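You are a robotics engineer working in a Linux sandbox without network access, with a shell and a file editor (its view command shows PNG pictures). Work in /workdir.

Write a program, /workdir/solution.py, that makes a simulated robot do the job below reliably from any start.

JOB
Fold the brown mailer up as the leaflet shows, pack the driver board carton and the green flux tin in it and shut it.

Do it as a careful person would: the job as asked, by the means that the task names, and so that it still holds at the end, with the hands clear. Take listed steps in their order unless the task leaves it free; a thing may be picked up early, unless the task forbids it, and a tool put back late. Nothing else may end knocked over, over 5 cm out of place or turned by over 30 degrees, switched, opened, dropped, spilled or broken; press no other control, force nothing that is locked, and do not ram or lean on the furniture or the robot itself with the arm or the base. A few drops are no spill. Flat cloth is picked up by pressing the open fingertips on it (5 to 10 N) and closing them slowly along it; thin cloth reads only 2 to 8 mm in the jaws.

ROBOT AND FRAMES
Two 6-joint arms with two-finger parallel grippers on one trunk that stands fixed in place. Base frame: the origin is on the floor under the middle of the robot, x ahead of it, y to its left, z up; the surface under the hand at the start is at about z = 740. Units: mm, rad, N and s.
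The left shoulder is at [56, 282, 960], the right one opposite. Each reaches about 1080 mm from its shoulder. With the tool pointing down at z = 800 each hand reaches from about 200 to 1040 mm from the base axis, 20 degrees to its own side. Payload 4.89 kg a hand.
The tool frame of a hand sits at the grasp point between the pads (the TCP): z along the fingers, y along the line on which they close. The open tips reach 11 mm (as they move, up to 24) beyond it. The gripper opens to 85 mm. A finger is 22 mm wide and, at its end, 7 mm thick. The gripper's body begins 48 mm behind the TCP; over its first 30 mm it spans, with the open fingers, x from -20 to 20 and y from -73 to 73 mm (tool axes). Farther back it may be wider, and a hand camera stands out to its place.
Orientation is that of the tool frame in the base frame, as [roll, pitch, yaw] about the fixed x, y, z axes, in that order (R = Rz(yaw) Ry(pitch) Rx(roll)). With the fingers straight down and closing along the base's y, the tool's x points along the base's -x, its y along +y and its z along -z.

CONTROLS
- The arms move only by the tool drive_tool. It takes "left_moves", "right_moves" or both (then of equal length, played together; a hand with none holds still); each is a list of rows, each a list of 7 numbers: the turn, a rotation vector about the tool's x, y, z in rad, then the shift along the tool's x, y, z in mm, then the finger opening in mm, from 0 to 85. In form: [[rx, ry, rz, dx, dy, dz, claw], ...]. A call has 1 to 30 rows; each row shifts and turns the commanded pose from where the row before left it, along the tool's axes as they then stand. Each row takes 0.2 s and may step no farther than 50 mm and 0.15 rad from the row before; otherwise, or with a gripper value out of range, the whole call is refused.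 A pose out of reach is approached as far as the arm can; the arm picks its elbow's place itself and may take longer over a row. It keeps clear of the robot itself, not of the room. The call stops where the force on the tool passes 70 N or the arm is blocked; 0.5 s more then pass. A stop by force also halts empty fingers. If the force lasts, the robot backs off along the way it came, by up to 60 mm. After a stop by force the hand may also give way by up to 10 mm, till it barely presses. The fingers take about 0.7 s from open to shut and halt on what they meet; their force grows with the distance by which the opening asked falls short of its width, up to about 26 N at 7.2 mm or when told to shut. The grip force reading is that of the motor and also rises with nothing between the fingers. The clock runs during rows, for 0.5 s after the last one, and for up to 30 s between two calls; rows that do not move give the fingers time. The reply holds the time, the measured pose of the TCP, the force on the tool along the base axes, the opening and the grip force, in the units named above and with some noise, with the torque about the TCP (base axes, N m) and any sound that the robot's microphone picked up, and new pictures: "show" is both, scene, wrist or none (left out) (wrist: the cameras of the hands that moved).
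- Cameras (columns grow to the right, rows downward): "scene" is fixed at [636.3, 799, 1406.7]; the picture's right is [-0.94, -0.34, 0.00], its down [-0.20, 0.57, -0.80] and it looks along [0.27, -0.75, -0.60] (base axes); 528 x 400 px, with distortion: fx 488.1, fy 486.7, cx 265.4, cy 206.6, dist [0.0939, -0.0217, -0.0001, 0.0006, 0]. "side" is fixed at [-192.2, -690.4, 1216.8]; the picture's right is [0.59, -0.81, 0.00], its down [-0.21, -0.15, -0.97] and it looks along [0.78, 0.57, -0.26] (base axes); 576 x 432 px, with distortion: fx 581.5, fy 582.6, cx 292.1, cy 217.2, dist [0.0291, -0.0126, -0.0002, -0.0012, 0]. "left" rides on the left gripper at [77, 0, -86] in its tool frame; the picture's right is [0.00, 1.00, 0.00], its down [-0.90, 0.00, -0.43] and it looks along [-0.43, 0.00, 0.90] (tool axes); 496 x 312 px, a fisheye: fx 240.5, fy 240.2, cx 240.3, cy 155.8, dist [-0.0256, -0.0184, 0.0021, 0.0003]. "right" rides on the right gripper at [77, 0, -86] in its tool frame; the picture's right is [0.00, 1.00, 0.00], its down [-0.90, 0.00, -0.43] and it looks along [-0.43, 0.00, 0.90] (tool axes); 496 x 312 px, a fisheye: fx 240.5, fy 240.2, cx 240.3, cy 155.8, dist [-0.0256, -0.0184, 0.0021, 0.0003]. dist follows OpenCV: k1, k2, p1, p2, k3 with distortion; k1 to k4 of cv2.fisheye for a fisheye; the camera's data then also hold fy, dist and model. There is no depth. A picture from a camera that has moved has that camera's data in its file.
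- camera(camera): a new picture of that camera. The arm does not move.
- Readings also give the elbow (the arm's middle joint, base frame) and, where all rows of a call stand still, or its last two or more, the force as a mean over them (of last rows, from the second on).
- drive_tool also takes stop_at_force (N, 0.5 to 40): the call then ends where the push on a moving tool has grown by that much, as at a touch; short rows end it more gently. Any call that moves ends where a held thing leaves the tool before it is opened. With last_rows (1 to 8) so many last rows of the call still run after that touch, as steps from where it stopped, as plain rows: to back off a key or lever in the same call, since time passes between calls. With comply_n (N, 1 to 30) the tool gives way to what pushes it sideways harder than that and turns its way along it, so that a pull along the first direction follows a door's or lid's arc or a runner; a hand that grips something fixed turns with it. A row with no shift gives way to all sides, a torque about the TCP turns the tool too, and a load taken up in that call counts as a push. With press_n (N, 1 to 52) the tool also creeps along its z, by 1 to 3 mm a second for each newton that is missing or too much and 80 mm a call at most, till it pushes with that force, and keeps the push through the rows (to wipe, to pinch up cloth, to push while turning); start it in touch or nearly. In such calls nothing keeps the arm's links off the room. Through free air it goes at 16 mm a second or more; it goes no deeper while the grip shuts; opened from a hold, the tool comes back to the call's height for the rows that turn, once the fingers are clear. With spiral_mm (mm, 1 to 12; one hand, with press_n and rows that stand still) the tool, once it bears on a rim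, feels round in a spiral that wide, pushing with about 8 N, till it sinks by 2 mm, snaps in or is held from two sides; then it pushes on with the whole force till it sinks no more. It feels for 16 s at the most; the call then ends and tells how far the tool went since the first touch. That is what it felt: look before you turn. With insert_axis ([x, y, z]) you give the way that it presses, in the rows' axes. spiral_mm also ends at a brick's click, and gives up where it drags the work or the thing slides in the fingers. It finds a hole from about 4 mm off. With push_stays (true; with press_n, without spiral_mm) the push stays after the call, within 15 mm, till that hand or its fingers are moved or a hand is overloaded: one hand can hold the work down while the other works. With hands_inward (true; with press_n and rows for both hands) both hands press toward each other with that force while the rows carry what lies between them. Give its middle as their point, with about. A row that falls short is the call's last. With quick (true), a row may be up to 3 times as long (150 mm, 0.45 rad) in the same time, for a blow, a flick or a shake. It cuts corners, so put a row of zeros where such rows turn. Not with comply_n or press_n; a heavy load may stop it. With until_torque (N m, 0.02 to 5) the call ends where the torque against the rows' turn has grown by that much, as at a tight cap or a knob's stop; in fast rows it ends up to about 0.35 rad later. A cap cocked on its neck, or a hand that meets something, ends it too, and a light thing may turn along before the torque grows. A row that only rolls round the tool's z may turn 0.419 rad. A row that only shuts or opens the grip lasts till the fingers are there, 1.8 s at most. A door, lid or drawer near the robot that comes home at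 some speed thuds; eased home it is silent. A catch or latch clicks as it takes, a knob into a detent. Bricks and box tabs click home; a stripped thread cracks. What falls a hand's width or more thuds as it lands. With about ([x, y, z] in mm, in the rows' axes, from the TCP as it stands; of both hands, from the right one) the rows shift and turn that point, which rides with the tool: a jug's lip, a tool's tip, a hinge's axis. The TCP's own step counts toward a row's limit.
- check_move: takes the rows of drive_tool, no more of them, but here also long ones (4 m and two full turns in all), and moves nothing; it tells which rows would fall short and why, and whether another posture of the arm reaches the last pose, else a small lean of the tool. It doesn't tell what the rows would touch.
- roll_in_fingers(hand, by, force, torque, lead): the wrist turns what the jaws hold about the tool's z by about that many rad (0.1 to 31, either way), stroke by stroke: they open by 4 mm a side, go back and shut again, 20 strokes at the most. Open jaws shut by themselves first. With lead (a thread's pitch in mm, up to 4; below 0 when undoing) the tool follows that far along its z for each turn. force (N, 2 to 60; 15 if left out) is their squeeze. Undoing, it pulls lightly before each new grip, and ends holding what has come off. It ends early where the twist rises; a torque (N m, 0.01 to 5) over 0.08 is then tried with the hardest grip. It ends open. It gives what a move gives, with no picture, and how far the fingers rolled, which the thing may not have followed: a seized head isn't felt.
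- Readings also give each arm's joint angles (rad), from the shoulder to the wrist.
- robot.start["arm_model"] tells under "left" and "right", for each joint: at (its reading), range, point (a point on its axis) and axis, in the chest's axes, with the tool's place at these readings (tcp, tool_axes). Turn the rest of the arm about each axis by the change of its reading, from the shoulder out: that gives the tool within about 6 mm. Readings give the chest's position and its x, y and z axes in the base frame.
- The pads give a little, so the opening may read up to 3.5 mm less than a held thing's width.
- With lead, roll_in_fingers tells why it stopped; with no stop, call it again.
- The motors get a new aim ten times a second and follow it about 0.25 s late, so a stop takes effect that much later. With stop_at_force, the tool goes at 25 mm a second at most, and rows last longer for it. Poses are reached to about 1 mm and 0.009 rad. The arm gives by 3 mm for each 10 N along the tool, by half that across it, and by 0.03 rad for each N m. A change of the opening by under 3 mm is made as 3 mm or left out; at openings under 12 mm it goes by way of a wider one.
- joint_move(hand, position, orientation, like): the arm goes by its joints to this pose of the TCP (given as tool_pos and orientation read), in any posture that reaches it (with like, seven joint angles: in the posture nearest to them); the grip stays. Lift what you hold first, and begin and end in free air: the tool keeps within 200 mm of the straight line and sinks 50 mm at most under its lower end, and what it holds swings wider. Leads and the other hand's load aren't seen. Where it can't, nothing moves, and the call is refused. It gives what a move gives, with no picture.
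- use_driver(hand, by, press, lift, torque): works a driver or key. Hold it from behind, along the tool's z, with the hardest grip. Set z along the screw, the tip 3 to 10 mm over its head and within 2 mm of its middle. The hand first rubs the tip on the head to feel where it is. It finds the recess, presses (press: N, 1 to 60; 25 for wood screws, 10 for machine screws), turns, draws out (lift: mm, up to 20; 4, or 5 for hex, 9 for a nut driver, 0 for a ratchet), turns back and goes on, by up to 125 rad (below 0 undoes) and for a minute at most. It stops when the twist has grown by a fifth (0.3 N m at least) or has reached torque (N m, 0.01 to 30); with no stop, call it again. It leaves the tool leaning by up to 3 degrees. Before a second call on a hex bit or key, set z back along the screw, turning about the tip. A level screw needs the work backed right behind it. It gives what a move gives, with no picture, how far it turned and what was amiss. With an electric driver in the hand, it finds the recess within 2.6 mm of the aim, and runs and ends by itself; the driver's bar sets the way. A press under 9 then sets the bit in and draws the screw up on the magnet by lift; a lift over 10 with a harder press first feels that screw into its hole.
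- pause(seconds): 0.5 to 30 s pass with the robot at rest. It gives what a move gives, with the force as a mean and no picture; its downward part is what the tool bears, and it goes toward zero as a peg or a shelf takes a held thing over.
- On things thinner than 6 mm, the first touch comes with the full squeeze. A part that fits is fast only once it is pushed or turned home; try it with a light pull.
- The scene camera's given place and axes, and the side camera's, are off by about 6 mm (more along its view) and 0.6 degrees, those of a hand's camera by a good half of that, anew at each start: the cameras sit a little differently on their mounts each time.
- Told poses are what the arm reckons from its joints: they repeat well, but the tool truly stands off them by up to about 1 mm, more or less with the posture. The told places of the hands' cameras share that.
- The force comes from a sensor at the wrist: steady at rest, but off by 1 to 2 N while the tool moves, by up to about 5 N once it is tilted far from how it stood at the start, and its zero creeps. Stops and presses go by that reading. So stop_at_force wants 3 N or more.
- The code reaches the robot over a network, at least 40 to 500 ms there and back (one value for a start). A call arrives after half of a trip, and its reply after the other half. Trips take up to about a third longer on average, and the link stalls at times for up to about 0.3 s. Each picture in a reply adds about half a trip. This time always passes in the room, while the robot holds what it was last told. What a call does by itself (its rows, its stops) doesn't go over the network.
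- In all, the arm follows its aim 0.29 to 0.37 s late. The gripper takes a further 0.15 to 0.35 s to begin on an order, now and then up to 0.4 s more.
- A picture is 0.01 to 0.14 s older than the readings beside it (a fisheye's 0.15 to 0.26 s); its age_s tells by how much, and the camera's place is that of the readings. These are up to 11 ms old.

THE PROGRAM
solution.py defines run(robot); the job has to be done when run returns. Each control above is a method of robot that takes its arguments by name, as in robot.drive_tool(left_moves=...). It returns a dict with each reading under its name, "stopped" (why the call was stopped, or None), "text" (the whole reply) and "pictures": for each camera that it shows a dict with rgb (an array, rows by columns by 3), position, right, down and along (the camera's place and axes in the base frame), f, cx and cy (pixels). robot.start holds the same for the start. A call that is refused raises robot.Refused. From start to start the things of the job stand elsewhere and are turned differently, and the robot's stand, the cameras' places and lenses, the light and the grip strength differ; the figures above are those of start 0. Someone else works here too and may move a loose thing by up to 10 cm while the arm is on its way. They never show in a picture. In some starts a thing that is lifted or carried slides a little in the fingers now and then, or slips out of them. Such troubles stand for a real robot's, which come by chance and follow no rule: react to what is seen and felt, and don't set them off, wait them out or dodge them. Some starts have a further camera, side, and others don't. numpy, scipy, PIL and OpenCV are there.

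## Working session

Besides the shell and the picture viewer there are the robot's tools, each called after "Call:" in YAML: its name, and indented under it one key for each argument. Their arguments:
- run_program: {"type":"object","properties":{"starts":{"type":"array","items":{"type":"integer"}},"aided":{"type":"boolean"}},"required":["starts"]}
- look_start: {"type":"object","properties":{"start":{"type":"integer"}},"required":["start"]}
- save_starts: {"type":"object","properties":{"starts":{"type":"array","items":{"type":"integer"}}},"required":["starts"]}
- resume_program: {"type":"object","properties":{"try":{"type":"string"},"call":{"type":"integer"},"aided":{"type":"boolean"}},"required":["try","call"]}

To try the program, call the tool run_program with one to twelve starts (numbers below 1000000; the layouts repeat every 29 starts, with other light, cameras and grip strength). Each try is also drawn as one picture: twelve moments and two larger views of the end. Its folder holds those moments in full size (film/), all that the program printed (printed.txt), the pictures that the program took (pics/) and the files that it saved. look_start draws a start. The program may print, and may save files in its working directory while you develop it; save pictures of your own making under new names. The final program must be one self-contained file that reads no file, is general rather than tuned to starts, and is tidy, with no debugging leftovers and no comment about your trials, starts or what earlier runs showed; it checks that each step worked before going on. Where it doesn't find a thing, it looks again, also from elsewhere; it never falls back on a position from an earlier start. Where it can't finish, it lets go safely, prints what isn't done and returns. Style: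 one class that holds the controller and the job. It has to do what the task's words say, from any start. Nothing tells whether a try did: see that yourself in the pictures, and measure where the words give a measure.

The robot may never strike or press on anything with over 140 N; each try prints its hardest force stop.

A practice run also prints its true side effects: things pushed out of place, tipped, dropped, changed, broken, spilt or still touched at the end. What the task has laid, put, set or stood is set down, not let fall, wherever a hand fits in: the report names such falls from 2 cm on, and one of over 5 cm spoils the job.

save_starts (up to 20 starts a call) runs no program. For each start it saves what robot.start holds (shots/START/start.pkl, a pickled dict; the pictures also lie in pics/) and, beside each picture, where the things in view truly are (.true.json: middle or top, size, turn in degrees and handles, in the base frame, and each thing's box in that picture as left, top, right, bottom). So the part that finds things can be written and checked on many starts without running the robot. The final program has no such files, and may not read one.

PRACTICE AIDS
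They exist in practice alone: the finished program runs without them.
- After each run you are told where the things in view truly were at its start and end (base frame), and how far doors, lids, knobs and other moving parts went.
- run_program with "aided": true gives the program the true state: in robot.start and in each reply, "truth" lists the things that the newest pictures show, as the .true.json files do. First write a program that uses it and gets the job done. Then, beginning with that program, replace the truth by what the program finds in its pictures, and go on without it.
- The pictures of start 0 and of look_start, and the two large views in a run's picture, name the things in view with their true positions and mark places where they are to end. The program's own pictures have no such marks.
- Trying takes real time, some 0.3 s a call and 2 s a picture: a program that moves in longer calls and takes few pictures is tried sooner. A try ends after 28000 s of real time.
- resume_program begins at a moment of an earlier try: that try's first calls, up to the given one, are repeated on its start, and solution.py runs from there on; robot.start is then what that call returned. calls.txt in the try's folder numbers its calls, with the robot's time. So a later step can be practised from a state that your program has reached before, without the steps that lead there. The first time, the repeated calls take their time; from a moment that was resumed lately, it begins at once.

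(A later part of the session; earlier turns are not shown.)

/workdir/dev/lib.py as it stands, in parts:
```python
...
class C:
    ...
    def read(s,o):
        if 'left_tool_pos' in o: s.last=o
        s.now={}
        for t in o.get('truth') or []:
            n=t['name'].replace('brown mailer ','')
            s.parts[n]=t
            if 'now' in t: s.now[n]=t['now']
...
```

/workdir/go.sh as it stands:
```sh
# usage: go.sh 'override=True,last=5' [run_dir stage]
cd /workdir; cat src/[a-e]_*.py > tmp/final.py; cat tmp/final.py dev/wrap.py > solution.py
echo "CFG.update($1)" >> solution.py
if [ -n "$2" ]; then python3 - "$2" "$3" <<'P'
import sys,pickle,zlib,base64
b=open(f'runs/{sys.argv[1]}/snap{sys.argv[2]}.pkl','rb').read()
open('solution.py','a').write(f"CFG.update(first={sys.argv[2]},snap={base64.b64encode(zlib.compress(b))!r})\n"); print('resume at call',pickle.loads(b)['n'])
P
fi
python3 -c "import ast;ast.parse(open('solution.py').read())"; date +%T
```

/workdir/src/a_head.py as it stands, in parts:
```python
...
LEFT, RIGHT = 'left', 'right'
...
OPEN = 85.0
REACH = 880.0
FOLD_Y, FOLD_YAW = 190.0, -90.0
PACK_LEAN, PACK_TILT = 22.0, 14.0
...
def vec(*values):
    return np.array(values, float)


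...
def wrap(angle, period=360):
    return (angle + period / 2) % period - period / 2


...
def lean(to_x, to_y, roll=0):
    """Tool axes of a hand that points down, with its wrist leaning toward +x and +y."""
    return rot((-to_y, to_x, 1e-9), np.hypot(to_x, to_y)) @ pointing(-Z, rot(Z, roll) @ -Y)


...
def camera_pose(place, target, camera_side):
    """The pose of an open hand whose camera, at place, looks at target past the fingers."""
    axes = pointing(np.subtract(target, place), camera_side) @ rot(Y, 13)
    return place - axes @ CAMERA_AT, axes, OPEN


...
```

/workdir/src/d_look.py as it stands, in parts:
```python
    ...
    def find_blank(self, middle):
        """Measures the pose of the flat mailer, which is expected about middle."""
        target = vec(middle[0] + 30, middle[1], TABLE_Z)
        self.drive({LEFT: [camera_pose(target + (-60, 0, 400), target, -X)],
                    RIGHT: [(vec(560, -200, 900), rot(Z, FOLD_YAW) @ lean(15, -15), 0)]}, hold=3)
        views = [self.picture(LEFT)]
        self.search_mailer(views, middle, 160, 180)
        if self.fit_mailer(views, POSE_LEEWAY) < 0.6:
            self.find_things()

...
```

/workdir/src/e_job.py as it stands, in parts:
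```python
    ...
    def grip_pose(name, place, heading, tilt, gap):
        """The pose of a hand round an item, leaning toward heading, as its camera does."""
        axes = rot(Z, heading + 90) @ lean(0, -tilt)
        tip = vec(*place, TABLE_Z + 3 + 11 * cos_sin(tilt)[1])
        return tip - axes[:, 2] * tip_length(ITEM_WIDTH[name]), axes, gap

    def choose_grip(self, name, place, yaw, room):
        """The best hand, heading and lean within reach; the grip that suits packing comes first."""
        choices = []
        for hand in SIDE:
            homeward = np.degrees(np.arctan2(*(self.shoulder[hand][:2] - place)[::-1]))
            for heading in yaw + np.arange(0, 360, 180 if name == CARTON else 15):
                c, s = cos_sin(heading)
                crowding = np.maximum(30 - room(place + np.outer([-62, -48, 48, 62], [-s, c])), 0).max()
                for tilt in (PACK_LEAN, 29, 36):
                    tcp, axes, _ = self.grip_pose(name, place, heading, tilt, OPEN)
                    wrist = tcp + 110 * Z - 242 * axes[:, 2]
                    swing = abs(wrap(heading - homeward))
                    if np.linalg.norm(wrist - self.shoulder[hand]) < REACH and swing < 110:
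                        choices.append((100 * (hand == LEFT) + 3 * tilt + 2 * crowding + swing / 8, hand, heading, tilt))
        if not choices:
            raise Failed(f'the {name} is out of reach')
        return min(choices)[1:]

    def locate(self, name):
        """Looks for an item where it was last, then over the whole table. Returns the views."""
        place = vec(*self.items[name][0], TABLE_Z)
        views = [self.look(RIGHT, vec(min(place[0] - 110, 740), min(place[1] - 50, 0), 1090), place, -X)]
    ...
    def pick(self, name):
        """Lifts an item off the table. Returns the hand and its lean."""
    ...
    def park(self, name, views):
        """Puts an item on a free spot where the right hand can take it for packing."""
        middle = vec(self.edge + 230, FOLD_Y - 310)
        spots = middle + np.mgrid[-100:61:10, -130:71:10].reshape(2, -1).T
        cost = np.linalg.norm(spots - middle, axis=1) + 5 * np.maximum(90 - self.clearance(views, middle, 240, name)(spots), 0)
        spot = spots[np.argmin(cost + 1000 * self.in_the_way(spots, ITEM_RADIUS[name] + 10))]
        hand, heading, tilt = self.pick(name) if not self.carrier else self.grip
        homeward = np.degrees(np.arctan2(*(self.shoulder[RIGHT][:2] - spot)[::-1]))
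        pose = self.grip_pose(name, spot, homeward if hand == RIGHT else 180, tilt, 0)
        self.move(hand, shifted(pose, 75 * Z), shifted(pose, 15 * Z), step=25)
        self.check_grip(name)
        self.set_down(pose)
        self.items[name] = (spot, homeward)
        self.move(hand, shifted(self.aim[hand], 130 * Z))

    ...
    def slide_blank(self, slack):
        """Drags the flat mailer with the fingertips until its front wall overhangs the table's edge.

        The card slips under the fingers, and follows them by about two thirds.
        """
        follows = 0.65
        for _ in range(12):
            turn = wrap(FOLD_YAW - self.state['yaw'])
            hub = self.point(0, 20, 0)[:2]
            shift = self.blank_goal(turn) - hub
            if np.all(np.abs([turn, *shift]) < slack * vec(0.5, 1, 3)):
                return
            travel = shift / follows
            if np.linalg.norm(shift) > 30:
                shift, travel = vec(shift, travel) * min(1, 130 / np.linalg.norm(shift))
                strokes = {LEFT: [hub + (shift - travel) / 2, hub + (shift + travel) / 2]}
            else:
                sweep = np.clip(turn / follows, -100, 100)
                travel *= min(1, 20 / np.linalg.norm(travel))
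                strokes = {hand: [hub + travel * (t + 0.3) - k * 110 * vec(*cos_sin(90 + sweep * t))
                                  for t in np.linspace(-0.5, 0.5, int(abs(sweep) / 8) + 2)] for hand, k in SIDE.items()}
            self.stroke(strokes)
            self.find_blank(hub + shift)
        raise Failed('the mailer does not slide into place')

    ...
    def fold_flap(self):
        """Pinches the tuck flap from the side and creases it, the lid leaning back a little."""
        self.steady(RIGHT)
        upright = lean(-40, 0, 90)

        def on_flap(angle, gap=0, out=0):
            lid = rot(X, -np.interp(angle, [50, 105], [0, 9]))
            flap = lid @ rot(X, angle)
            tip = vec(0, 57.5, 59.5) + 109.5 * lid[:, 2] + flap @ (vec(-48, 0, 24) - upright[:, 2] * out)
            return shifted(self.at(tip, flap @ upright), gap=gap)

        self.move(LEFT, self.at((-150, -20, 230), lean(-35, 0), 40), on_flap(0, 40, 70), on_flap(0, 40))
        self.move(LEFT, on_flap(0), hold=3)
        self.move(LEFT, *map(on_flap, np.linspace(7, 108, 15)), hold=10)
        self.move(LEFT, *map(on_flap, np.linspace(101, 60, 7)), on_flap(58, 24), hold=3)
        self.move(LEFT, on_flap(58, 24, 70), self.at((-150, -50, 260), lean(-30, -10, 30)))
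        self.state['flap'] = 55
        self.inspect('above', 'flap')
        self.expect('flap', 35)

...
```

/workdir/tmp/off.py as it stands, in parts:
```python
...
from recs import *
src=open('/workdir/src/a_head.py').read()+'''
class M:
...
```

```bash
cd /workdir && python3 - <<'E'
def rep(f,a,b):
    s=open(f).read(); assert s.count(a)==1,(f,a,s.count(a)); open(f,'w').write(s.replace(a,b))
J='src/e_job.py'
rep('src/a_head.py','REACH = 880.0','REACH = 916.0')
rep(J,'''                crowding = np.maximum(30 - room(place + np.outer([-62, -48, 48, 62], [-s, c])), 0).max()
                for tilt in (PACK_LEAN, 29, 36):
                    tcp, axes, _ = self.grip_pose(name, place, heading, tilt, OPEN)
                    wrist = tcp + 110 * Z - 242 * axes[:, 2]
                    swing = abs(wrap(heading - homeward))
                    if np.linalg.norm(wrist - self.shoulder[hand]) < REACH and swing < 110:
                        choices.append((100 * (hand == LEFT) + 3 * tilt + 2 * crowding + swing / 8, hand, heading, tilt))
''','''                swing = abs(wrap(heading - homeward))
                for tilt in (PACK_LEAN, 29, 36):
                    tcp, axes, _ = self.grip_pose(name, place, heading, tilt, OPEN)
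                    spare = REACH - np.linalg.norm(tcp + 110 * Z - 242 * axes[:, 2] - self.shoulder[hand])
                    low_parts = [(0, -62), (0, -48), (0, 48), (0, 62), *([(125, 0)] if tilt > PACK_LEAN else [])]
                    crowding = max(0, 30 - room(place + vec(*low_parts) @ [[c, s], [-s, c]]).min())
                    cost = 100 * (hand == LEFT) + 3 * tilt + 2 * crowding + swing / 8 + 2 * max(0, 25 - spare)
                    if spare > 0 and swing < 110:
                        choices.append((cost, hand, heading, tilt))
''')
rep(J,'20 / np.linalg.norm(travel))','20 / (np.linalg.norm(travel) + 0.1))')
rep(J,'upright = lean(-40, 0, 90)','upright = lean(-45, 0, 90)')
rep(J,'[50, 105], [0, 9]','[40, 105], [0, 13]')
rep(J,'np.linspace(7, 108, 15)','np.linspace(7, 105, 15)')
rep(J,'np.linspace(101, 60, 7)','np.linspace(98, 60, 7)')
rep(J,'self.pick(name) if not self.carrier else self.grip','self.pick(name)')
rep('src/d_look.py','camera_pose(target + (-60, 0, 400), target, -X)','camera_pose(vec(min(target[0] - 60, 700), target[1], 1140), target, -X)')
E
./go.sh 'override=True'; (for n in 0 2 4 7 9 10 12 14 ; do python3 dev/dry2.py $n; done > tmp/d1.txt 2>&1 &  for n in 13 17 20 22 26 28 5; do python3 dev/dry2.py $n; done > tmp/d2.txt 2>&1; wait); cat tmp/d1.txt tmp/d2.txt | grep -v 'is folded' | sed "s/[', ]\{2,\}/ /g" | cut -c1-160 | head -40
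```

```text
14:09:26
0 dry 188 calls 510 s [('ton r 22.0) ('ton r 22.0) ('ton r 22.0) ('tin r 22.0) ('tin r 22.0)]
2 dry 168 calls 467 s [('ton r 22.0) ('ton r 22.0) ('tin r 22.0) ('tin r 22.0)]
4 dry 180 calls 491 s [('ton r 22.0) ('ton r 22.0) ('ton r 22.0) ('tin r 22.0) ('tin r 22.0)]
7 dry 180 calls 487 s [('ton r 22.0) ('ton r 22.0) ('ton r 22.0) ('tin r 22.0) ('tin r 22.0)]
9 dry 186 calls 493 s [('ton r 29) ('ton r 22.0) ('ton r 22.0) ('tin r 36) ('tin r 36) ('tin r 22.0)]
10 dry 188 calls 517 s [('ton r 22.0) ('ton r 22.0) ('ton r 22.0) ('tin r 22.0) ('tin r 22.0)]
12 dry 188 calls 496 s [('ton r 22.0) ('tin r 22.0) ('ton r 22.0) ('ton r 22.0) ('tin r 22.0) ('tin r 22.0)]
14 dry 186 calls 494 s [('ton r 22.0) ('ton r 22.0) ('ton r 22.0) ('tin r 29) ('tin r 29) ('tin r 22.0)]
13 dry 164 calls 454 s [('ton r 22.0) ('ton r 22.0) ('tin r 22.0) ('tin r 22.0)]
17 dry 180 calls 488 s [('ton r 22.0) ('ton r 22.0) ('ton r 22.0) ('tin r 22.0) ('tin r 22.0)]
20 dry 184 calls 497 s [('ton r 22.0) ('ton r 22.0) ('ton r 22.0) ('tin r 22.0) ('tin r 22.0)]
22 dry 180 calls 505 s [('ton r 22.0) ('ton r 22.0) ('tin r 22.0) ('tin r 22.0)]
26 dry 168 calls 462 s [('ton r 22.0) ('ton r 22.0) ('tin r 22.0) ('tin r 22.0)]
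28 dry 198 calls 533 s [('tin r 22.0) ('ton r 36) ('ton r 36) ('ton r 22.0) ('tin r 22.0) ('tin r 22.0)]
5 dry 164 calls 455 s [('ton r 22.0) ('ton r 22.0) ('tin r 22.0) ('tin r 22.0)]
```

Call:
run_program:
  starts: [3,0,9,20,28,13]
  aided: true

```text
start 3: the program ran to its end; ended at 346 s after 135 calls; force stops 0; side effects: none; picture: runs/035_start3/film.png
truly, at the start (base frame, mm): brown mailer middle [785.0, 204.0, 741.0], turned -89.0 degrees; driver board carton middle [734.0, -98.0, 748.0], turned -85.0 degrees; brown mailer inside top [789.0, 204.0, 743.0], turned -89.0 degrees; green flux tin middle [921.0, -22.0, 748.0], turned -5.0 degrees; duster middle [749.0, -226.0, 757.0], its own corners [[815.0, -136.0, 741.0], [849.0, -231.0, 746.0], [680.0, -238.0, 749.0], [695.0, -149.0, 741.0]], 25% lying open; brown mailer left front ear middle [699.0, 318.0, 741.0], turned to -0.0 degrees (shut 90.0, open 0.0); brown mailer front wall middle [699.0, 204.0, 741.0], turned to 0.0 degrees (shut 90.0, open 0.0); brown mailer left outer wall middle [783.0, 327.0, 741.0], turned to -0.0 degrees (shut 90.0, open 0.0); brown mailer left wall top middle [783.0, 359.0, 741.0], turned to 0.0 degrees (shut 90.0, open 0.0); brown mailer left inner wall middle [783.0, 391.0, 741.0], turned to 0.0 degrees (shut 90.0, open 0.0); brown mailer right inner wall middle [787.0, 18.0, 741.0], turned to 0.0 degrees (shut 90.0, open 0.0); brown mailer right front ear middle [702.0, 89.0, 741.0], turned to -0.0 degrees (shut 90.0, open 0.0); brown mailer right wall top middle [786.0, 50.0, 741.0], turned to 0.0 degrees (shut 90.0, open 0.0); green wax stick middle [940.0, -190.0, 775.0], turned -90.0 degrees; brown mailer left back ear middle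 [868.0, 320.0, 741.0], turned to 0.0 degrees (shut 90.0, open 0.0); blue polishing block middle [940.0, -260.0, 766.0], turned -90.0 degrees
truly, at the end (base frame, mm): brown mailer middle [659.0, 212.0, 741.0], turned -89.0 degrees; driver board carton middle [734.0, -98.0, 748.0], turned -85.0 degrees; brown mailer inside top [663.0, 212.0, 743.0], turned -89.0 degrees; green flux tin middle [921.0, -22.0, 748.0], turned -5.0 degrees; brown mailer left lid wing middle [723.0, 317.0, 855.0], turned to 0.0 degrees (shut 90.0, open 0.0); brown mailer right inner wall middle [663.0, 61.0, 794.0], turned to 53.6 degrees (shut 90.0, open 0.0); brown mailer left front ear middle [589.0, 325.0, 767.0], turned to -0.9 degrees (shut 90.0, open 0.0); brown mailer right lid wing middle [728.0, 110.0, 855.0], turned to 0.0 degrees (shut 90.0, open 0.0); brown mailer right wall top middle [663.0, 62.0, 764.0], turned to 19.3 degrees (shut 90.0, open 0.0); brown mailer left inner wall middle [655.0, 399.0, 742.0], turned to -0.0 degrees (shut 90.0, open 0.0); brown mailer left wall top middle [656.0, 367.0, 742.0], turned to -0.0 degrees (shut 90.0, open 0.0); brown mailer right front ear middle [616.0, 117.0, 777.0], turned to 81.1 degrees (shut 90.0, open 0.0); brown mailer left outer wall middle [657.0, 335.0, 742.0], turned to 0.0 degrees (shut 90.0, open 0.0); brown mailer left back ear middle [721.0, 328.0, 769.0], turned to -12.6 degrees (shut 90.0, open 0.0); brown mailer tuck flap middle [732.0, 214.0, 934.0], turned to 1.1 degrees (shut 90.0, open 0.0); brown mailer right outer wall middle [662.0, 91.0, 751.0], turned to 19.9 degrees (shut 90.0, open 0.0)
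truly, parts that move: brown mailer left front ear turns from 90 (shut) to 0 (open) degrees: -0 at the start, -4.6 to -0 on the way, -0.9 at the end; brown mailer front wall turns from 90 (shut) to 0 (open) degrees: 0 at the start, -2.5 to 137.3 on the way, 66.1 at the end; brown mailer left outer wall turns from 90 (shut) to 0 (open) degrees: -0 at the start, -0 to 0.5 on the way, 0 at the end; brown mailer left wall top turns from 90 (shut) to 0 (open) degrees: 0 at the start, 0 to 0 on the way, -0 at the end; brown mailer left inner wall turns from 90 (shut) to 0 (open) degrees: 0 at the start, 0 to 0 on the way, -0 at the end; brown mailer right inner wall turns from 90 (shut) to 0 (open) degrees: 0 at the start, 0 to 117.9 on the way, 53.6 at the end; brown mailer right front ear turns from 90 (shut) to 0 (open) degrees: -0 at the start, -4.6 to 147.1 on the way, 81.1 at the end; brown mailer right wall top turns from 90 (shut) to 0 (open) degrees: 0 at the start, 0 to 52.5 on the way, 19.3 at the end
Stopped, as the tabs of the right wall did not click home. Not done: fold the right wall, fold the left ears, fold the left wall, fold the tuck flap, fold the left wing, fold the right wing, push the box onto the table, pack the driver board carton, pack the green flux tin, shut the lid.

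start 0: the program ran to its end; ended at 521 s after 208 calls; force stops 0; side effects: none; picture: runs/035_start0/film.png
truly, at the start (base frame, mm): brown mailer middle [824.0, 223.0, 741.0], turned 135.0 degrees; driver board carton middle [660.0, -75.0, 748.0], turned 8.0 degrees; brown mailer inside top [821.0, 220.0, 743.0], turned 135.0 degrees; green flux tin middle [816.0, -208.0, 748.0], turned -89.0 degrees; duster middle [699.0, -276.0, 757.0], its own corners [[765.0, -186.0, 741.0], [799.0, -281.0, 746.0], [630.0, -288.0, 749.0], [645.0, -199.0, 741.0]], 25% lying open; brown mailer right back ear middle [683.0, 244.0, 741.0], turned to 0.0 degrees (shut 90.0, open 0.0); brown mailer right lid wing middle [630.0, 174.0, 741.0], turned to 0.0 degrees (shut 90.0, open 0.0); brown mailer right inner wall middle [691.0, 354.0, 741.0], turned to 0.0 degrees (shut 90.0, open 0.0); brown mailer right wall top middle [714.0, 332.0, 741.0], turned to 0.0 degrees (shut 90.0, open 0.0); brown mailer right outer wall middle [737.0, 309.0, 741.0], turned to -0.0 degrees (shut 90.0, open 0.0); green wax stick middle [890.0, -240.0, 775.0], turned -90.0 degrees; blue polishing block middle [890.0, -310.0, 766.0], turned -90.0 degrees; brown mailer lid middle [704.0, 102.0, 741.0], turned to -0.0 degrees (shut 90.0, open 0.0); brown mailer back wall middle [763.0, 162.0, 741.0], turned to -0.0 degrees (shut 90.0, open 0.0); brown mailer tuck flap middle [648.0, 45.0, 741.0], turned to -0.0 degrees (shut 90.0, open 0.0); brown mailer left lid wing middle [777.0, 29.0, 741.0], turned to 0.0 degrees (shut 90.0, open 0.0)
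truly, at the end (base frame, mm): brown mailer middle [749.0, 266.0, 742.0], turned -145.0 degrees; driver board carton middle [851.0, -102.0, 748.0], turned 22.0 degrees; brown mailer inside top [751.0, 263.0, 743.0], turned -145.0 degrees; green flux tin middle [816.0, -208.0, 748.0], turned -89.0 degrees; brown mailer right inner wall middle [595.0, 160.0, 742.0], turned to -0.0 degrees (shut 90.0, open 0.0); brown mailer right wall top middle [621.0, 178.0, 742.0], turned to 0.1 degrees (shut 90.0, open 0.0); brown mailer right front ear middle [606.0, 270.0, 742.0], turned to 0.0 degrees (shut 90.0, open 0.0); brown mailer left inner wall middle [902.0, 373.0, 742.0], turned to 0.0 degrees (shut 90.0, open 0.0); brown mailer left wall top middle [876.0, 355.0, 742.0], turned to 0.0 degrees (shut 90.0, open 0.0); brown mailer left front ear middle [795.0, 401.0, 742.0], turned to 0.0 degrees (shut 90.0, open 0.0); brown mailer right outer wall middle [648.0, 197.0, 742.0], turned to 0.0 degrees (shut 90.0, open 0.0); brown mailer left outer wall middle [849.0, 336.0, 742.0], turned to 0.0 degrees (shut 90.0, open 0.0); brown mailer right back ear middle [702.0, 132.0, 742.0], turned to 0.2 degrees (shut 90.0, open 0.0); brown mailer left back ear middle [891.0, 263.0, 742.0], turned to 0.1 degrees (shut 90.0, open 0.0); brown mailer front wall middle [700.0, 336.0, 742.0], turned to 0.0 degrees (shut 90.0, open 0.0); brown mailer back wall middle [798.0, 196.0, 742.0], turned to 0.0 degrees (shut 90.0, open 0.0)
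truly, parts that move: brown mailer right back ear turns from 90 (shut) to 0 (open) degrees: 0 at the start, 0 to 0.2 on the way, 0.2 at the end; brown mailer right lid wing turns from 90 (shut) to 0 (open) degrees: 0 at the start, 0 to 0.2 on the way, 0.2 at the end; brown mailer right inner wall turns from 90 (shut) to 0 (open) degrees: 0 at the start, 0 to 0 on the way, -0 at the end; brown mailer right wall top turns from 90 (shut) to 0 (open) degrees: 0 at the start, 0 to 0.1 on the way, 0.1 at the end; brown mailer right outer wall turns from 90 (shut) to 0 (open) degrees: -0 at the start, -0 to -0 on the way, 0 at the end; brown mailer lid turns from 90 (shut) to 0 (open) degrees: -0 at the start, -0 to -0 on the way, -0 at the end; brown mailer back wall turns from 90 (shut) to 0 (open) degrees: -0 at the start, -0 to -0 on the way, 0 at the end; brown mailer tuck flap turns from 90 (shut) to 0 (open) degrees: -0 at the start, -0 to -0 on the way, 0 at the end
Stopped, as the mailer does not slide into place. Not done: bring the mailer to the edge of the table, fold the back wall, fold the front wall, let the side walls overhang, fold the right ears, fold the right wall, fold the left ears, fold the left wall, fold the tuck flap, fold the left wing, fold the right wing, push the box onto the table, pack the driver board carton, pack the green flux tin, shut the lid.

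start 9: the program ran to its end; ended at 172 s after 84 calls; force stops 0; side effects: none; picture: runs/035_start9/film.png
truly, at the start (base frame, mm): brown mailer middle [754.0, 293.0, 741.0], turned -96.0 degrees; driver board carton middle [935.0, 95.0, 748.0], turned 23.0 degrees; brown mailer inside top [758.0, 293.0, 743.0], turned -96.0 degrees; green flux tin middle [1008.0, -11.0, 748.0], turned 32.0 degrees; brown mailer left front ear middle [683.0, 417.0, 741.0], turned to -0.0 degrees (shut 90.0, open 0.0); brown mailer front wall middle [669.0, 303.0, 741.0], turned to 0.0 degrees (shut 90.0, open 0.0); brown mailer left outer wall middle [767.0, 415.0, 741.0], turned to -0.0 degrees (shut 90.0, open 0.0); brown mailer left wall top middle [771.0, 447.0, 741.0], turned to 0.0 degrees (shut 90.0, open 0.0); brown mailer right front ear middle [658.0, 188.0, 741.0], turned to -0.0 degrees (shut 90.0, open 0.0); brown mailer left inner wall middle [774.0, 479.0, 741.0], turned to 0.0 degrees (shut 90.0, open 0.0)
truly, at the end (base frame, mm): brown mailer middle [754.0, 293.0, 741.0], turned -96.0 degrees; driver board carton middle [886.0, -90.0, 748.0], turned 22.0 degrees; brown mailer inside top [758.0, 293.0, 743.0], turned -96.0 degrees; green flux tin middle [1008.0, -11.0, 748.0], turned 32.0 degrees; brown mailer right inner wall middle [734.0, 108.0, 741.0], turned to 0.0 degrees (shut 90.0, open 0.0); brown mailer left inner wall middle [774.0, 479.0, 741.0], turned to 0.0 degrees (shut 90.0, open 0.0); brown mailer left front ear middle [683.0, 417.0, 741.0], turned to -0.0 degrees (shut 90.0, open 0.0); brown mailer left wall top middle [771.0, 447.0, 741.0], turned to 0.0 degrees (shut 90.0, open 0.0); brown mailer right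 wall top middle [738.0, 140.0, 741.0], turned to 0.0 degrees (shut 90.0, open 0.0); brown mailer right front ear middle [658.0, 188.0, 741.0], turned to -0.0 degrees (shut 90.0, open 0.0); brown mailer left outer wall middle [767.0, 415.0, 741.0], turned to -0.0 degrees (shut 90.0, open 0.0); brown mailer right outer wall middle [741.0, 172.0, 741.0], turned to -0.0 degrees (shut 90.0, open 0.0); brown mailer left back ear middle [850.0, 399.0, 741.0], turned to 0.0 degrees (shut 90.0, open 0.0); brown mailer right back ear middle [826.0, 170.0, 741.0], turned to 0.0 degrees (shut 90.0, open 0.0); brown mailer front wall middle [669.0, 303.0, 741.0], turned to 0.0 degrees (shut 90.0, open 0.0); brown mailer back wall middle [839.0, 284.0, 741.0], turned to -0.0 degrees (shut 90.0, open 0.0)
truly, parts that move: brown mailer left front ear turns from 90 (shut) to 0 (open) degrees: -0 at the start, -0 to -0 on the way, -0 at the end; brown mailer front wall turns from 90 (shut) to 0 (open) degrees: 0 at the start, 0 to 0 on the way, 0 at the end; brown mailer left outer wall turns from 90 (shut) to 0 (open) degrees: -0 at the start, -0 to -0 on the way, -0 at the end; brown mailer left wall top turns from 90 (shut) to 0 (open) degrees: 0 at the start, 0 to 0 on the way, 0 at the end; brown mailer right front ear turns from 90 (shut) to 0 (open) degrees: -0 at the start, -0 to -0 on the way, -0 at the end; brown mailer left inner wall turns from 90 (shut) to 0 (open) degrees: 0 at the start, 0 to 0 on the way, 0 at the end; brown mailer right outer wall turns from 90 (shut) to 0 (open) degrees: -0 at the start, -0 to -0 on the way, -0 at the end; brown mailer right wall top turns from 90 (shut) to 0 (open) degrees: 0 at the start, 0 to 0 on the way, 0 at the end
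Stopped, as the mailer, the carton, the tin or the edge of the table is not to be seen. Not done: clear the way, bring the mailer to the edge of the table, fold the back wall, fold the front wall, let the side walls overhang, fold the right ears, fold the right wall, fold the left ears, fold the left wall, fold the tuck flap, fold the left wing, fold the right wing, push the box onto the table, pack the driver board carton, pack the green flux tin, shut the lid.

start 20: the program ran to its end; ended at 175 s after 94 calls; force stops 0; side effects: none; picture: runs/035_start20/film.png
truly, at the start (base frame, mm): brown mailer middle [810.0, 173.0, 741.0], turned -14.0 degrees; driver board carton middle [762.0, -85.0, 748.0], turned 136.0 degrees; brown mailer inside top [811.0, 177.0, 743.0], turned -14.0 degrees; green flux tin middle [905.0, -69.0, 748.0], turned -160.0 degrees; brown mailer left lid wing middle [752.0, 364.0, 741.0], turned to 0.0 degrees (shut 90.0, open 0.0); brown mailer left back ear middle [720.0, 283.0, 741.0], turned to 0.0 degrees (shut 90.0, open 0.0); brown mailer left inner wall middle [629.0, 219.0, 741.0], turned to -0.0 degrees (shut 90.0, open 0.0); brown mailer left wall top middle [660.0, 211.0, 741.0], turned to -0.0 degrees (shut 90.0, open 0.0); brown mailer left outer wall middle [692.0, 203.0, 741.0], turned to -0.0 degrees (shut 90.0, open 0.0); brown mailer lid middle [852.0, 337.0, 741.0], turned to -0.0 degrees (shut 90.0, open 0.0); brown mailer back wall middle [831.0, 256.0, 741.0], turned to -0.0 degrees (shut 90.0, open 0.0); brown mailer tuck flap middle [872.0, 415.0, 741.0], turned to -0.0 degrees (shut 90.0, open 0.0); duster middle [749.0, -226.0, 757.0], its own corners [[815.0, -136.0, 741.0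], [849.0, -231.0, 746.0], [680.0, -238.0, 749.0], [695.0, -149.0, 741.0]], 25% lying open; brown mailer left front ear middle [678.0, 120.0, 741.0], turned to -0.0 degrees (shut 90.0, open 0.0); brown mailer right lid wing middle [952.0, 312.0, 741.0], turned to 0.0 degrees (shut 90.0, open 0.0); brown mailer front wall middle [789.0, 90.0, 741.0], turned to 0.0 degrees (shut 90.0, open 0.0)
truly, at the end (base frame, mm): brown mailer middle [810.0, 173.0, 741.0], turned -14.0 degrees; driver board carton middle [826.0, -91.0, 748.0], turned -157.0 degrees; brown mailer inside top [811.0, 177.0, 743.0], turned -14.0 degrees; green flux tin middle [905.0, -69.0, 748.0], turned -160.0 degrees; brown mailer left inner wall middle [629.0, 219.0, 741.0], turned to -0.0 degrees (shut 90.0, open 0.0); brown mailer left front ear middle [678.0, 120.0, 741.0], turned to -0.0 degrees (shut 90.0, open 0.0); brown mailer left wall top middle [660.0, 211.0, 741.0], turned to -0.0 degrees (shut 90.0, open 0.0); brown mailer left outer wall middle [692.0, 203.0, 741.0], turned to -0.0 degrees (shut 90.0, open 0.0); brown mailer right front ear middle [901.0, 63.0, 741.0], turned to -0.0 degrees (shut 90.0, open 0.0); dusting brush middle [1000.0, -150.0, 776.0], turned -90.0 degrees; green wax stick middle [940.0, -190.0, 775.0], turned -90.0 degrees; brown mailer left back ear middle [720.0, 283.0, 741.0], turned to 0.0 degrees (shut 90.0, open 0.0); brown mailer front wall middle [789.0, 90.0, 741.0], turned to 0.0 degrees (shut 90.0, open 0.0); brown mailer right outer wall middle [929.0, 143.0, 741.0], turned to -0.0 degrees (shut 90.0, open 0.0); brown mailer right wall top middle [960.0, 135.0, 741.0], turned to 0.0 degrees (shut 90.0, open 0.0); brown mailer right inner wall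 middle [991.0, 127.0, 741.0], turned to 0.0 degrees (shut 90.0, open 0.0)
truly, parts that move: brown mailer left lid wing turns from 90 (shut) to 0 (open) degrees: 0 at the start, 0 to 0 on the way, 0 at the end; brown mailer left back ear turns from 90 (shut) to 0 (open) degrees: 0 at the start, 0 to 0 on the way, 0 at the end; brown mailer left inner wall turns from 90 (shut) to 0 (open) degrees: -0 at the start, -0 to -0 on the way, -0 at the end; brown mailer left wall top turns from 90 (shut) to 0 (open) degrees: -0 at the start, -0 to -0 on the way, -0 at the end; brown mailer left outer wall turns from 90 (shut) to 0 (open) degrees: -0 at the start, -0 to -0 on the way, -0 at the end; brown mailer lid turns from 90 (shut) to 0 (open) degrees: -0 at the start, -0 to -0 on the way, -0 at the end; brown mailer back wall turns from 90 (shut) to 0 (open) degrees: -0 at the start, -0 to -0 on the way, -0 at the end; brown mailer tuck flap turns from 90 (shut) to 0 (open) degrees: -0 at the start, -0 to -0 on the way, -0 at the end
Stopped, as a pose is out of reach. Not done: clear the way, bring the mailer to the edge of the table, fold the back wall, fold the front wall, let the side walls overhang, fold the right ears, fold the right wall, fold the left ears, fold the left wall, fold the tuck flap, fold the left wing, fold the right wing, push the box onto the table, pack the driver board carton, pack the green flux tin, shut the lid.

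start 28: the program ran to its end; ended at 224 s after 92 calls; force stops 0; side effects: none; picture: runs/035_start28/film.png
truly, at the start (base frame, mm): brown mailer middle [731.0, 262.0, 741.0], turned 62.0 degrees; driver board carton middle [952.0, -17.0, 748.0], turned -98.0 degrees; brown mailer inside top [728.0, 263.0, 743.0], turned 62.0 degrees; green flux tin middle [628.0, -53.0, 748.0], turned 155.0 degrees; duster middle [700.0, -176.0, 757.0], its own corners [[765.0, -86.0, 741.0], [800.0, -181.0, 746.0], [630.0, -188.0, 749.0], [645.0, -99.0, 741.0]], 25% lying open; brown mailer right lid wing middle [629.0, 433.0, 741.0], turned to 0.0 degrees (shut 90.0, open 0.0); brown mailer lid middle [582.0, 341.0, 741.0], turned to -0.0 degrees (shut 90.0, open 0.0); brown mailer right back ear middle [711.0, 402.0, 741.0], turned to 0.0 degrees (shut 90.0, open 0.0); brown mailer tuck flap middle [511.0, 379.0, 741.0], turned to -0.0 degrees (shut 90.0, open 0.0); brown mailer back wall middle [656.0, 302.0, 741.0], turned to -0.0 degrees (shut 90.0, open 0.0); green wax stick middle [890.0, -140.0, 775.0], turned -90.0 degrees; blue polishing block middle [890.0, -210.0, 766.0], turned -90.0 degrees; brown mailer right outer wall middle [789.0, 370.0, 741.0], turned to -0.0 degrees (shut 90.0, open 0.0); brown mailer right wall top middle [804.0, 398.0, 741.0], turned to 0.0 degrees (shut 90.0, open 0.0); brown mailer right inner wall middle [819.0, 426.0, 741.0], turned to 0.0 degrees (shut 90.0, open 0.0); brown mailer left lid wing middle [532.0, 250.0, 741.0], turned to 0.0 degrees (shut 90.0, open 0.0)
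truly, at the end (base frame, mm): brown mailer middle [616.0, 194.0, 741.0], turned -90.0 degrees; driver board carton middle [952.0, -17.0, 748.0], turned -98.0 degrees; brown mailer inside top [620.0, 194.0, 743.0], turned -90.0 degrees; green flux tin middle [849.0, -48.0, 748.0], turned 105.0 degrees; brown mailer right front ear middle [532.0, 79.0, 741.0], turned to 0.1 degrees (shut 90.0, open 0.0); brown mailer front wall middle [530.0, 194.0, 741.0], turned to -1.4 degrees (shut 90.0, open 0.0); brown mailer right outer wall middle [616.0, 71.0, 742.0], turned to 0.1 degrees (shut 90.0, open 0.0); brown mailer right wall top middle [616.0, 39.0, 742.0], turned to 0.1 degrees (shut 90.0, open 0.0); brown mailer right inner wall middle [616.0, 7.0, 742.0], turned to 0.0 degrees (shut 90.0, open 0.0); brown mailer left lid wing middle [683.0, 297.0, 855.0], turned to 0.5 degrees (shut 90.0, open 0.0); brown mailer left inner wall middle [615.0, 380.0, 742.0], turned to -0.0 degrees (shut 90.0, open 0.0); brown mailer right back ear middle [678.0, 79.0, 769.0], turned to -6.3 degrees (shut 90.0, open 0.0); brown mailer left wall top middle [615.0, 349.0, 742.0], turned to 0.1 degrees (shut 90.0, open 0.0); brown mailer left front ear middle [531.0, 308.0, 741.0], turned to 0.1 degrees (shut 90.0, open 0.0); brown mailer left outer wall middle [615.0, 316.0, 742.0], turned to 0.1 degrees (shut 90.0, open 0.0); brown mailer left back ear middle [677.0, 309.0, 769.0], turned to -6.3 degrees (shut 90.0, open 0.0)
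truly, parts that move: brown mailer right lid wing turns from 90 (shut) to 0 (open) degrees: 0 at the start, 0 to 0.4 on the way, 0.4 at the end; brown mailer lid turns from 90 (shut) to 0 (open) degrees: -0 at the start, -0 to 9.8 on the way, 0.6 at the end; brown mailer right back ear turns from 90 (shut) to 0 (open) degrees: 0 at the start, -21.8 to 0.1 on the way, -6.3 at the end; brown mailer tuck flap turns from 90 (shut) to 0 (open) degrees: -0 at the start, -0 to 2.7 on the way, 1.3 at the end; brown mailer back wall turns from 90 (shut) to 0 (open) degrees: -0 at the start, -0.8 to 146 on the way, 83.8 at the end; brown mailer right outer wall turns from 90 (shut) to 0 (open) degrees: -0 at the start, -0 to 0.4 on the way, 0.1 at the end; brown mailer right wall top turns from 90 (shut) to 0 (open) degrees: 0 at the start, 0 to 0.1 on the way, 0.1 at the end; brown mailer right inner wall turns from 90 (shut) to 0 (open) degrees: 0 at the start, 0 to 0 on the way, 0 at the end
Stopped, as a pose is out of reach. Not done: fold the front wall, let the side walls overhang, fold the right ears, fold the right wall, fold the left ears, fold the left wall, fold the tuck flap, fold the left wing, fold the right wing, push the box onto the table, pack the driver board carton, pack the green flux tin, shut the lid.

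start 13: the program ran to its end; ended at 123 s after 66 calls; force stops 0; side effects: none; picture: runs/035_start13/film.png
truly, at the start (base frame, mm): brown mailer middle [758.0, 60.0, 741.0], turned -76.0 degrees; driver board carton middle [760.0, -244.0, 748.0], turned -66.0 degrees; brown mailer inside top [762.0, 61.0, 743.0], turned -76.0 degrees; green flux tin middle [908.0, -137.0, 748.0], turned 143.0 degrees; duster middle [750.0, -376.0, 757.0], its own corners [[815.0, -286.0, 741.0], [850.0, -381.0, 746.0], [680.0, -388.0, 749.0], [695.0, -299.0, 741.0]], 25% lying open; green wax stick middle [940.0, -340.0, 775.0], turned -90.0 degrees; blue polishing block middle [940.0, -410.0, 766.0], turned -90.0 degrees; brown mailer left front ear middle [648.0, 150.0, 741.0], turned to -0.0 degrees (shut 90.0, open 0.0); brown mailer right inner wall middle [804.0, -121.0, 741.0], turned to 0.0 degrees (shut 90.0, open 0.0); brown mailer left wall top middle [720.0, 210.0, 741.0], turned to 0.0 degrees (shut 90.0, open 0.0); brown mailer left inner wall middle [712.0, 241.0, 741.0], turned to 0.0 degrees (shut 90.0, open 0.0); brown mailer left outer wall middle [728.0, 178.0, 741.0], turned to -0.0 degrees (shut 90.0, open 0.0); dusting brush middle [1000.0, -300.0, 776.0], turned -90.0 degrees; brown mailer right wall top middle [796.0, -90.0, 741.0], turned to 0.0 degrees (shut 90.0, open 0.0); orange oil bottle middle [1005.0, -370.0, 780.0], turned -90.0 degrees; brown mailer right front ear middle [704.0, -72.0, 741.0], turned to -0.0 degrees (shut 90.0, open 0.0)
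truly, at the end (base frame, mm): brown mailer middle [758.0, 60.0, 741.0], turned -76.0 degrees; driver board carton middle [760.0, -244.0, 748.0], turned -66.0 degrees; brown mailer inside top [762.0, 61.0, 743.0], turned -76.0 degrees; green flux tin middle [908.0, -137.0, 748.0], turned 143.0 degrees; brown mailer right inner wall middle [804.0, -121.0, 741.0], turned to 0.0 degrees (shut 90.0, open 0.0); brown mailer left inner wall middle [712.0, 241.0, 741.0], turned to 0.0 degrees (shut 90.0, open 0.0); brown mailer left front ear middle [648.0, 150.0, 741.0], turned to -0.0 degrees (shut 90.0, open 0.0); brown mailer right wall top middle [796.0, -90.0, 741.0], turned to 0.0 degrees (shut 90.0, open 0.0); brown mailer left wall top middle [720.0, 210.0, 741.0], turned to 0.0 degrees (shut 90.0, open 0.0); brown mailer right front ear middle [704.0, -72.0, 741.0], turned to -0.0 degrees (shut 90.0, open 0.0); brown mailer left outer wall middle [728.0, 178.0, 741.0], turned to -0.0 degrees (shut 90.0, open 0.0); brown mailer right outer wall middle [788.0, -59.0, 741.0], turned to -0.0 degrees (shut 90.0, open 0.0); brown mailer right back ear middle [868.0, -31.0, 741.0], turned to 0.0 degrees (shut 90.0, open 0.0); brown mailer left back ear middle [811.0, 192.0, 741.0], turned to 0.0 degrees (shut 90.0, open 0.0); brown mailer front wall middle [675.0, 39.0, 741.0], turned to 0.0 degrees (shut 90.0, open 0.0); duster middle [750.0, -376.0, 757.0], its own corners [[815.0, -286.0, 741.0], [850.0, -381.0, 746.0], [680.0, -388.0, 749.0], [695.0, -299.0, 741.0]], 25% lying open
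truly, parts that move: brown mailer left front ear turns from 90 (shut) to 0 (open) degrees: -0 at the start, -0 to -0 on the way, -0 at the end; brown mailer right inner wall turns from 90 (shut) to 0 (open) degrees: 0 at the start, 0 to 0 on the way, 0 at the end; brown mailer left wall top turns from 90 (shut) to 0 (open) degrees: 0 at the start, 0 to 0 on the way, 0 at the end; brown mailer left inner wall turns from 90 (shut) to 0 (open) degrees: 0 at the start, 0 to 0 on the way, 0 at the end; brown mailer left outer wall turns from 90 (shut) to 0 (open) degrees: -0 at the start, -0 to -0 on the way, -0 at the end; brown mailer right wall top turns from 90 (shut) to 0 (open) degrees: 0 at the start, 0 to 0 on the way, 0 at the end; brown mailer right front ear turns from 90 (shut) to 0 (open) degrees: -0 at the start, -0 to -0 on the way, -0 at the end; brown mailer right outer wall turns from 90 (shut) to 0 (open) degrees: -0 at the start, -0 to -0 on the way, -0 at the end
Stopped, as the mailer, the carton, the tin or the edge of the table is not to be seen. Not done: clear the way, bring the mailer to the edge of the table, fold the back wall, fold the front wall, let the side walls overhang, fold the right ears, fold the right wall, fold the left ears, fold the left wall, fold the tuck flap, fold the left wing, fold the right wing, push the box onto the table, pack the driver board carton, pack the green flux tin, shut the lid.
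```

```bash
cd /workdir; for n in 13 9; do echo "== $n"; grep '^#' runs/035_start$n/log.txt | cut -c1-150 | head -14; done; echo == 20; grep -B1 -A0 'FAILED' runs/035_start20/log.txt | cut -c1-170 | head -8;  grep '# [gi]' runs/035_start20/log.txt | cut -c1-130 | head -12; echo == 28; grep -e '# edge' -e '# look' -e '##' runs/035_start28/log.txt | cut -c1-100;  grep -B2 'FAILED' runs/035_start28/log.txt | cut -c1-170 | head -4
```

```text
== 13
## 0 clear_the_way call 0 0s
# item carton None ('true', [760.0, -244.0, 748.0], -66.0, 0, 'inbox', array([292.1, -68.7,   8. ]))
# item ux tin (array([ 906., -141.]), 0) ('true', [908.0, -137.0, 748.0], 143.0, 0, 'inbox', array([224. , 100.8,   8. ]))
# fit 4 share 0.47 at [758.6  55.  -74.7] box(-5 1 1)-1.3 
# edge True 633.5
# item carton None ('true', [760.0, -244.0, 748.0], -66.0, 0, 'inbox', array([290.5, -75.1,   8. ]))
# item ux tin (array([ 906., -141.]), 0) ('true', [908.0, -137.0, 748.0], 143.0, 0, 'inbox', array([226.2,  95.9,   8. ]))
# fit 8 share 0.47 at [759.7  54.7 -74.6] box(-6 -0 1)-1.4 
# edge True 633.7
# item carton None ('true', [760.0, -244.0, 748.0], -66.0, 0, 'inbox', array([290.2, -76. ,   8. ]))
# item ux tin (array([ 906., -141.]), 0) ('true', [908.0, -137.0, 748.0], 143.0, 0, 'inbox', array([226.5,  95.1,   8. ]))
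# fit 12 share 0.47 at [759.2  54.7 -74.6] box(-5 0 1)-1.4 
# edge True 633.5
# FAILED Failed('the mailer, the carton, the tin or the edge of the table is not to be seen')
== 9
## 0 clear_the_way call 0 0s
# item carton (array([934.,  90.]), np.int64(22)) ('true', [935.0, 95.0, 748.0], 23.0, 0, 'inbox', array([176.4, 206.6,   8. ]))
# item ux tin (array([1001.,  -13.]), 0) ('true', [1008.0, -11.0, 748.0], 32.0, 0, 'inbox', array([274.2, 290.2,   8. ]))
# fit 4 share 0.67 at [751.3 286.7 -95.9] box(-7 2 1)-0.1 
# edge True 633.9
# item carton (array([933.,  97.]), np.int64(22)) ('true', [935.0, 95.0, 748.0], 23.0, 0, 'inbox', array([171.7, 202.5,   8. ]))
# grip right 202 29
# item carton (array([933.,  97.]), np.int64(22)) ('true', [935.0, 95.0, 748.0], 23.0, 0, 'inbox', array([171.7, 202.5,   8. ]))
# item carton None ('true', [886.0, -90.0, 748.0], 22.0, 0, 'inbox', array([366.2, 172.6,   8. ]))
# item ux tin (array([1001.,  -13.]), 0) ('true', [1008.0, -11.0, 748.0], 32.0, 0, 'inbox', array([275.1, 285.8,   8. ]))
# fit 4 share 0.69 at [751.4 286.6 -95.9] box(-7 2 1)-0.1 
# edge True 634.0
# item carton None ('true', [886.0, -90.0, 748.0], 22.0, 0, 'inbox', array([366.2, 172.6,   8. ]))
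# item ux tin (array([1002.,  -14.]), 0) ('true', [1008.0, -11.0, 748.0], 32.0, 0, 'inbox', array([275. , 285.8,   8. ]))
== 20
  90 166s park:721 LF(0 -1 -2) R(81 -248 140)g61F(1 -0 -1) box(-3 3 1)0.7   
# FAILED Failed('the way is not clear')
# item carton (array([763., -86.]), np.int64(136)) ('true', [762.0, -85.0, 748.0], 136.0, 0, 'inbox', array([  26.6, -259.7,    8.
# item ux tin (array([902., -70.]), 0) ('true', [905.0, -69.0, 748.0], -160.0, 0, 'inbox', array([ 159.7, -204.9,    8. ]))
# item carton (array([763., -84.]), np.int64(136)) ('true', [762.0, -85.0, 748.0], 136.0, 0, 'inbox', array([  15.8, -258.9,    8.
# grip right 136 22.0
# item carton (array([763., -87.]), np.int64(136)) ('true', [762.0, -85.0, 748.0], 136.0, 0, 'inbox', array([  15.8, -258.9,    8.
# item carton (array([826., -93.]), np.int64(204)) ('true', [826.0, -91.0, 748.0], -156.0, 0, 'inbox', array([  80.3, -250.8,    8
# item ux tin (array([903., -70.]), 0) ('true', [905.0, -69.0, 748.0], -160.0, 0, 'inbox', array([ 151.1, -209.5,    8. ]))
# item carton (array([826., -91.]), np.int64(204)) ('true', [826.0, -91.0, 748.0], -156.0, 0, 'inbox', array([  79.2, -248.7,    8
# grip right 204 22.0
# item carton (array([827., -90.]), np.int64(204)) ('true', [826.0, -91.0, 748.0], -156.0, 0, 'inbox', array([  79.2, -248.7,    8
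# item carton (array([827., -93.]), np.int64(204)) ('true', [827.0, -91.0, 748.0], -157.0, 0, 'inbox', array([  81.1, -250.6,    8
# item ux tin (array([903., -69.]), 0) ('true', [905.0, -69.0, 748.0], -160.0, 0, 'inbox', array([ 151. , -209.6,    8. ]))
== 28
## 0 clear_the_way call 0 0s
# edge True 582.8
# edge True 582.8
## 1 place_blank call 24 40s
# edge True 585.1
## 2 fold_back_wall call 73 174s
# look 1.00 {'bw': 90} E=48 box(-1 -17 1)-0.0 bw=84 lbe=-22 rbe=-6
## 3 fold_front_wall call 88 217s
## end 224s {'rW': 0, 'l': 1, 'rbe': -6, 'fp': 1, 'bw': 84, 'row': 0, 'rwt': 0, 'riw': 0, 'lW': 0, '
## 3 fold_front_wall call 88 217s
  89 219s fold_front_wall:858 L(-15 -17 296)g0F(0 -0 1) R(112 -133 27)g0F(0 2 0) box(0 0 1)0.0 lbe=-22 rbe=-6  
# FAILED Failed('a pose is out of reach')
```

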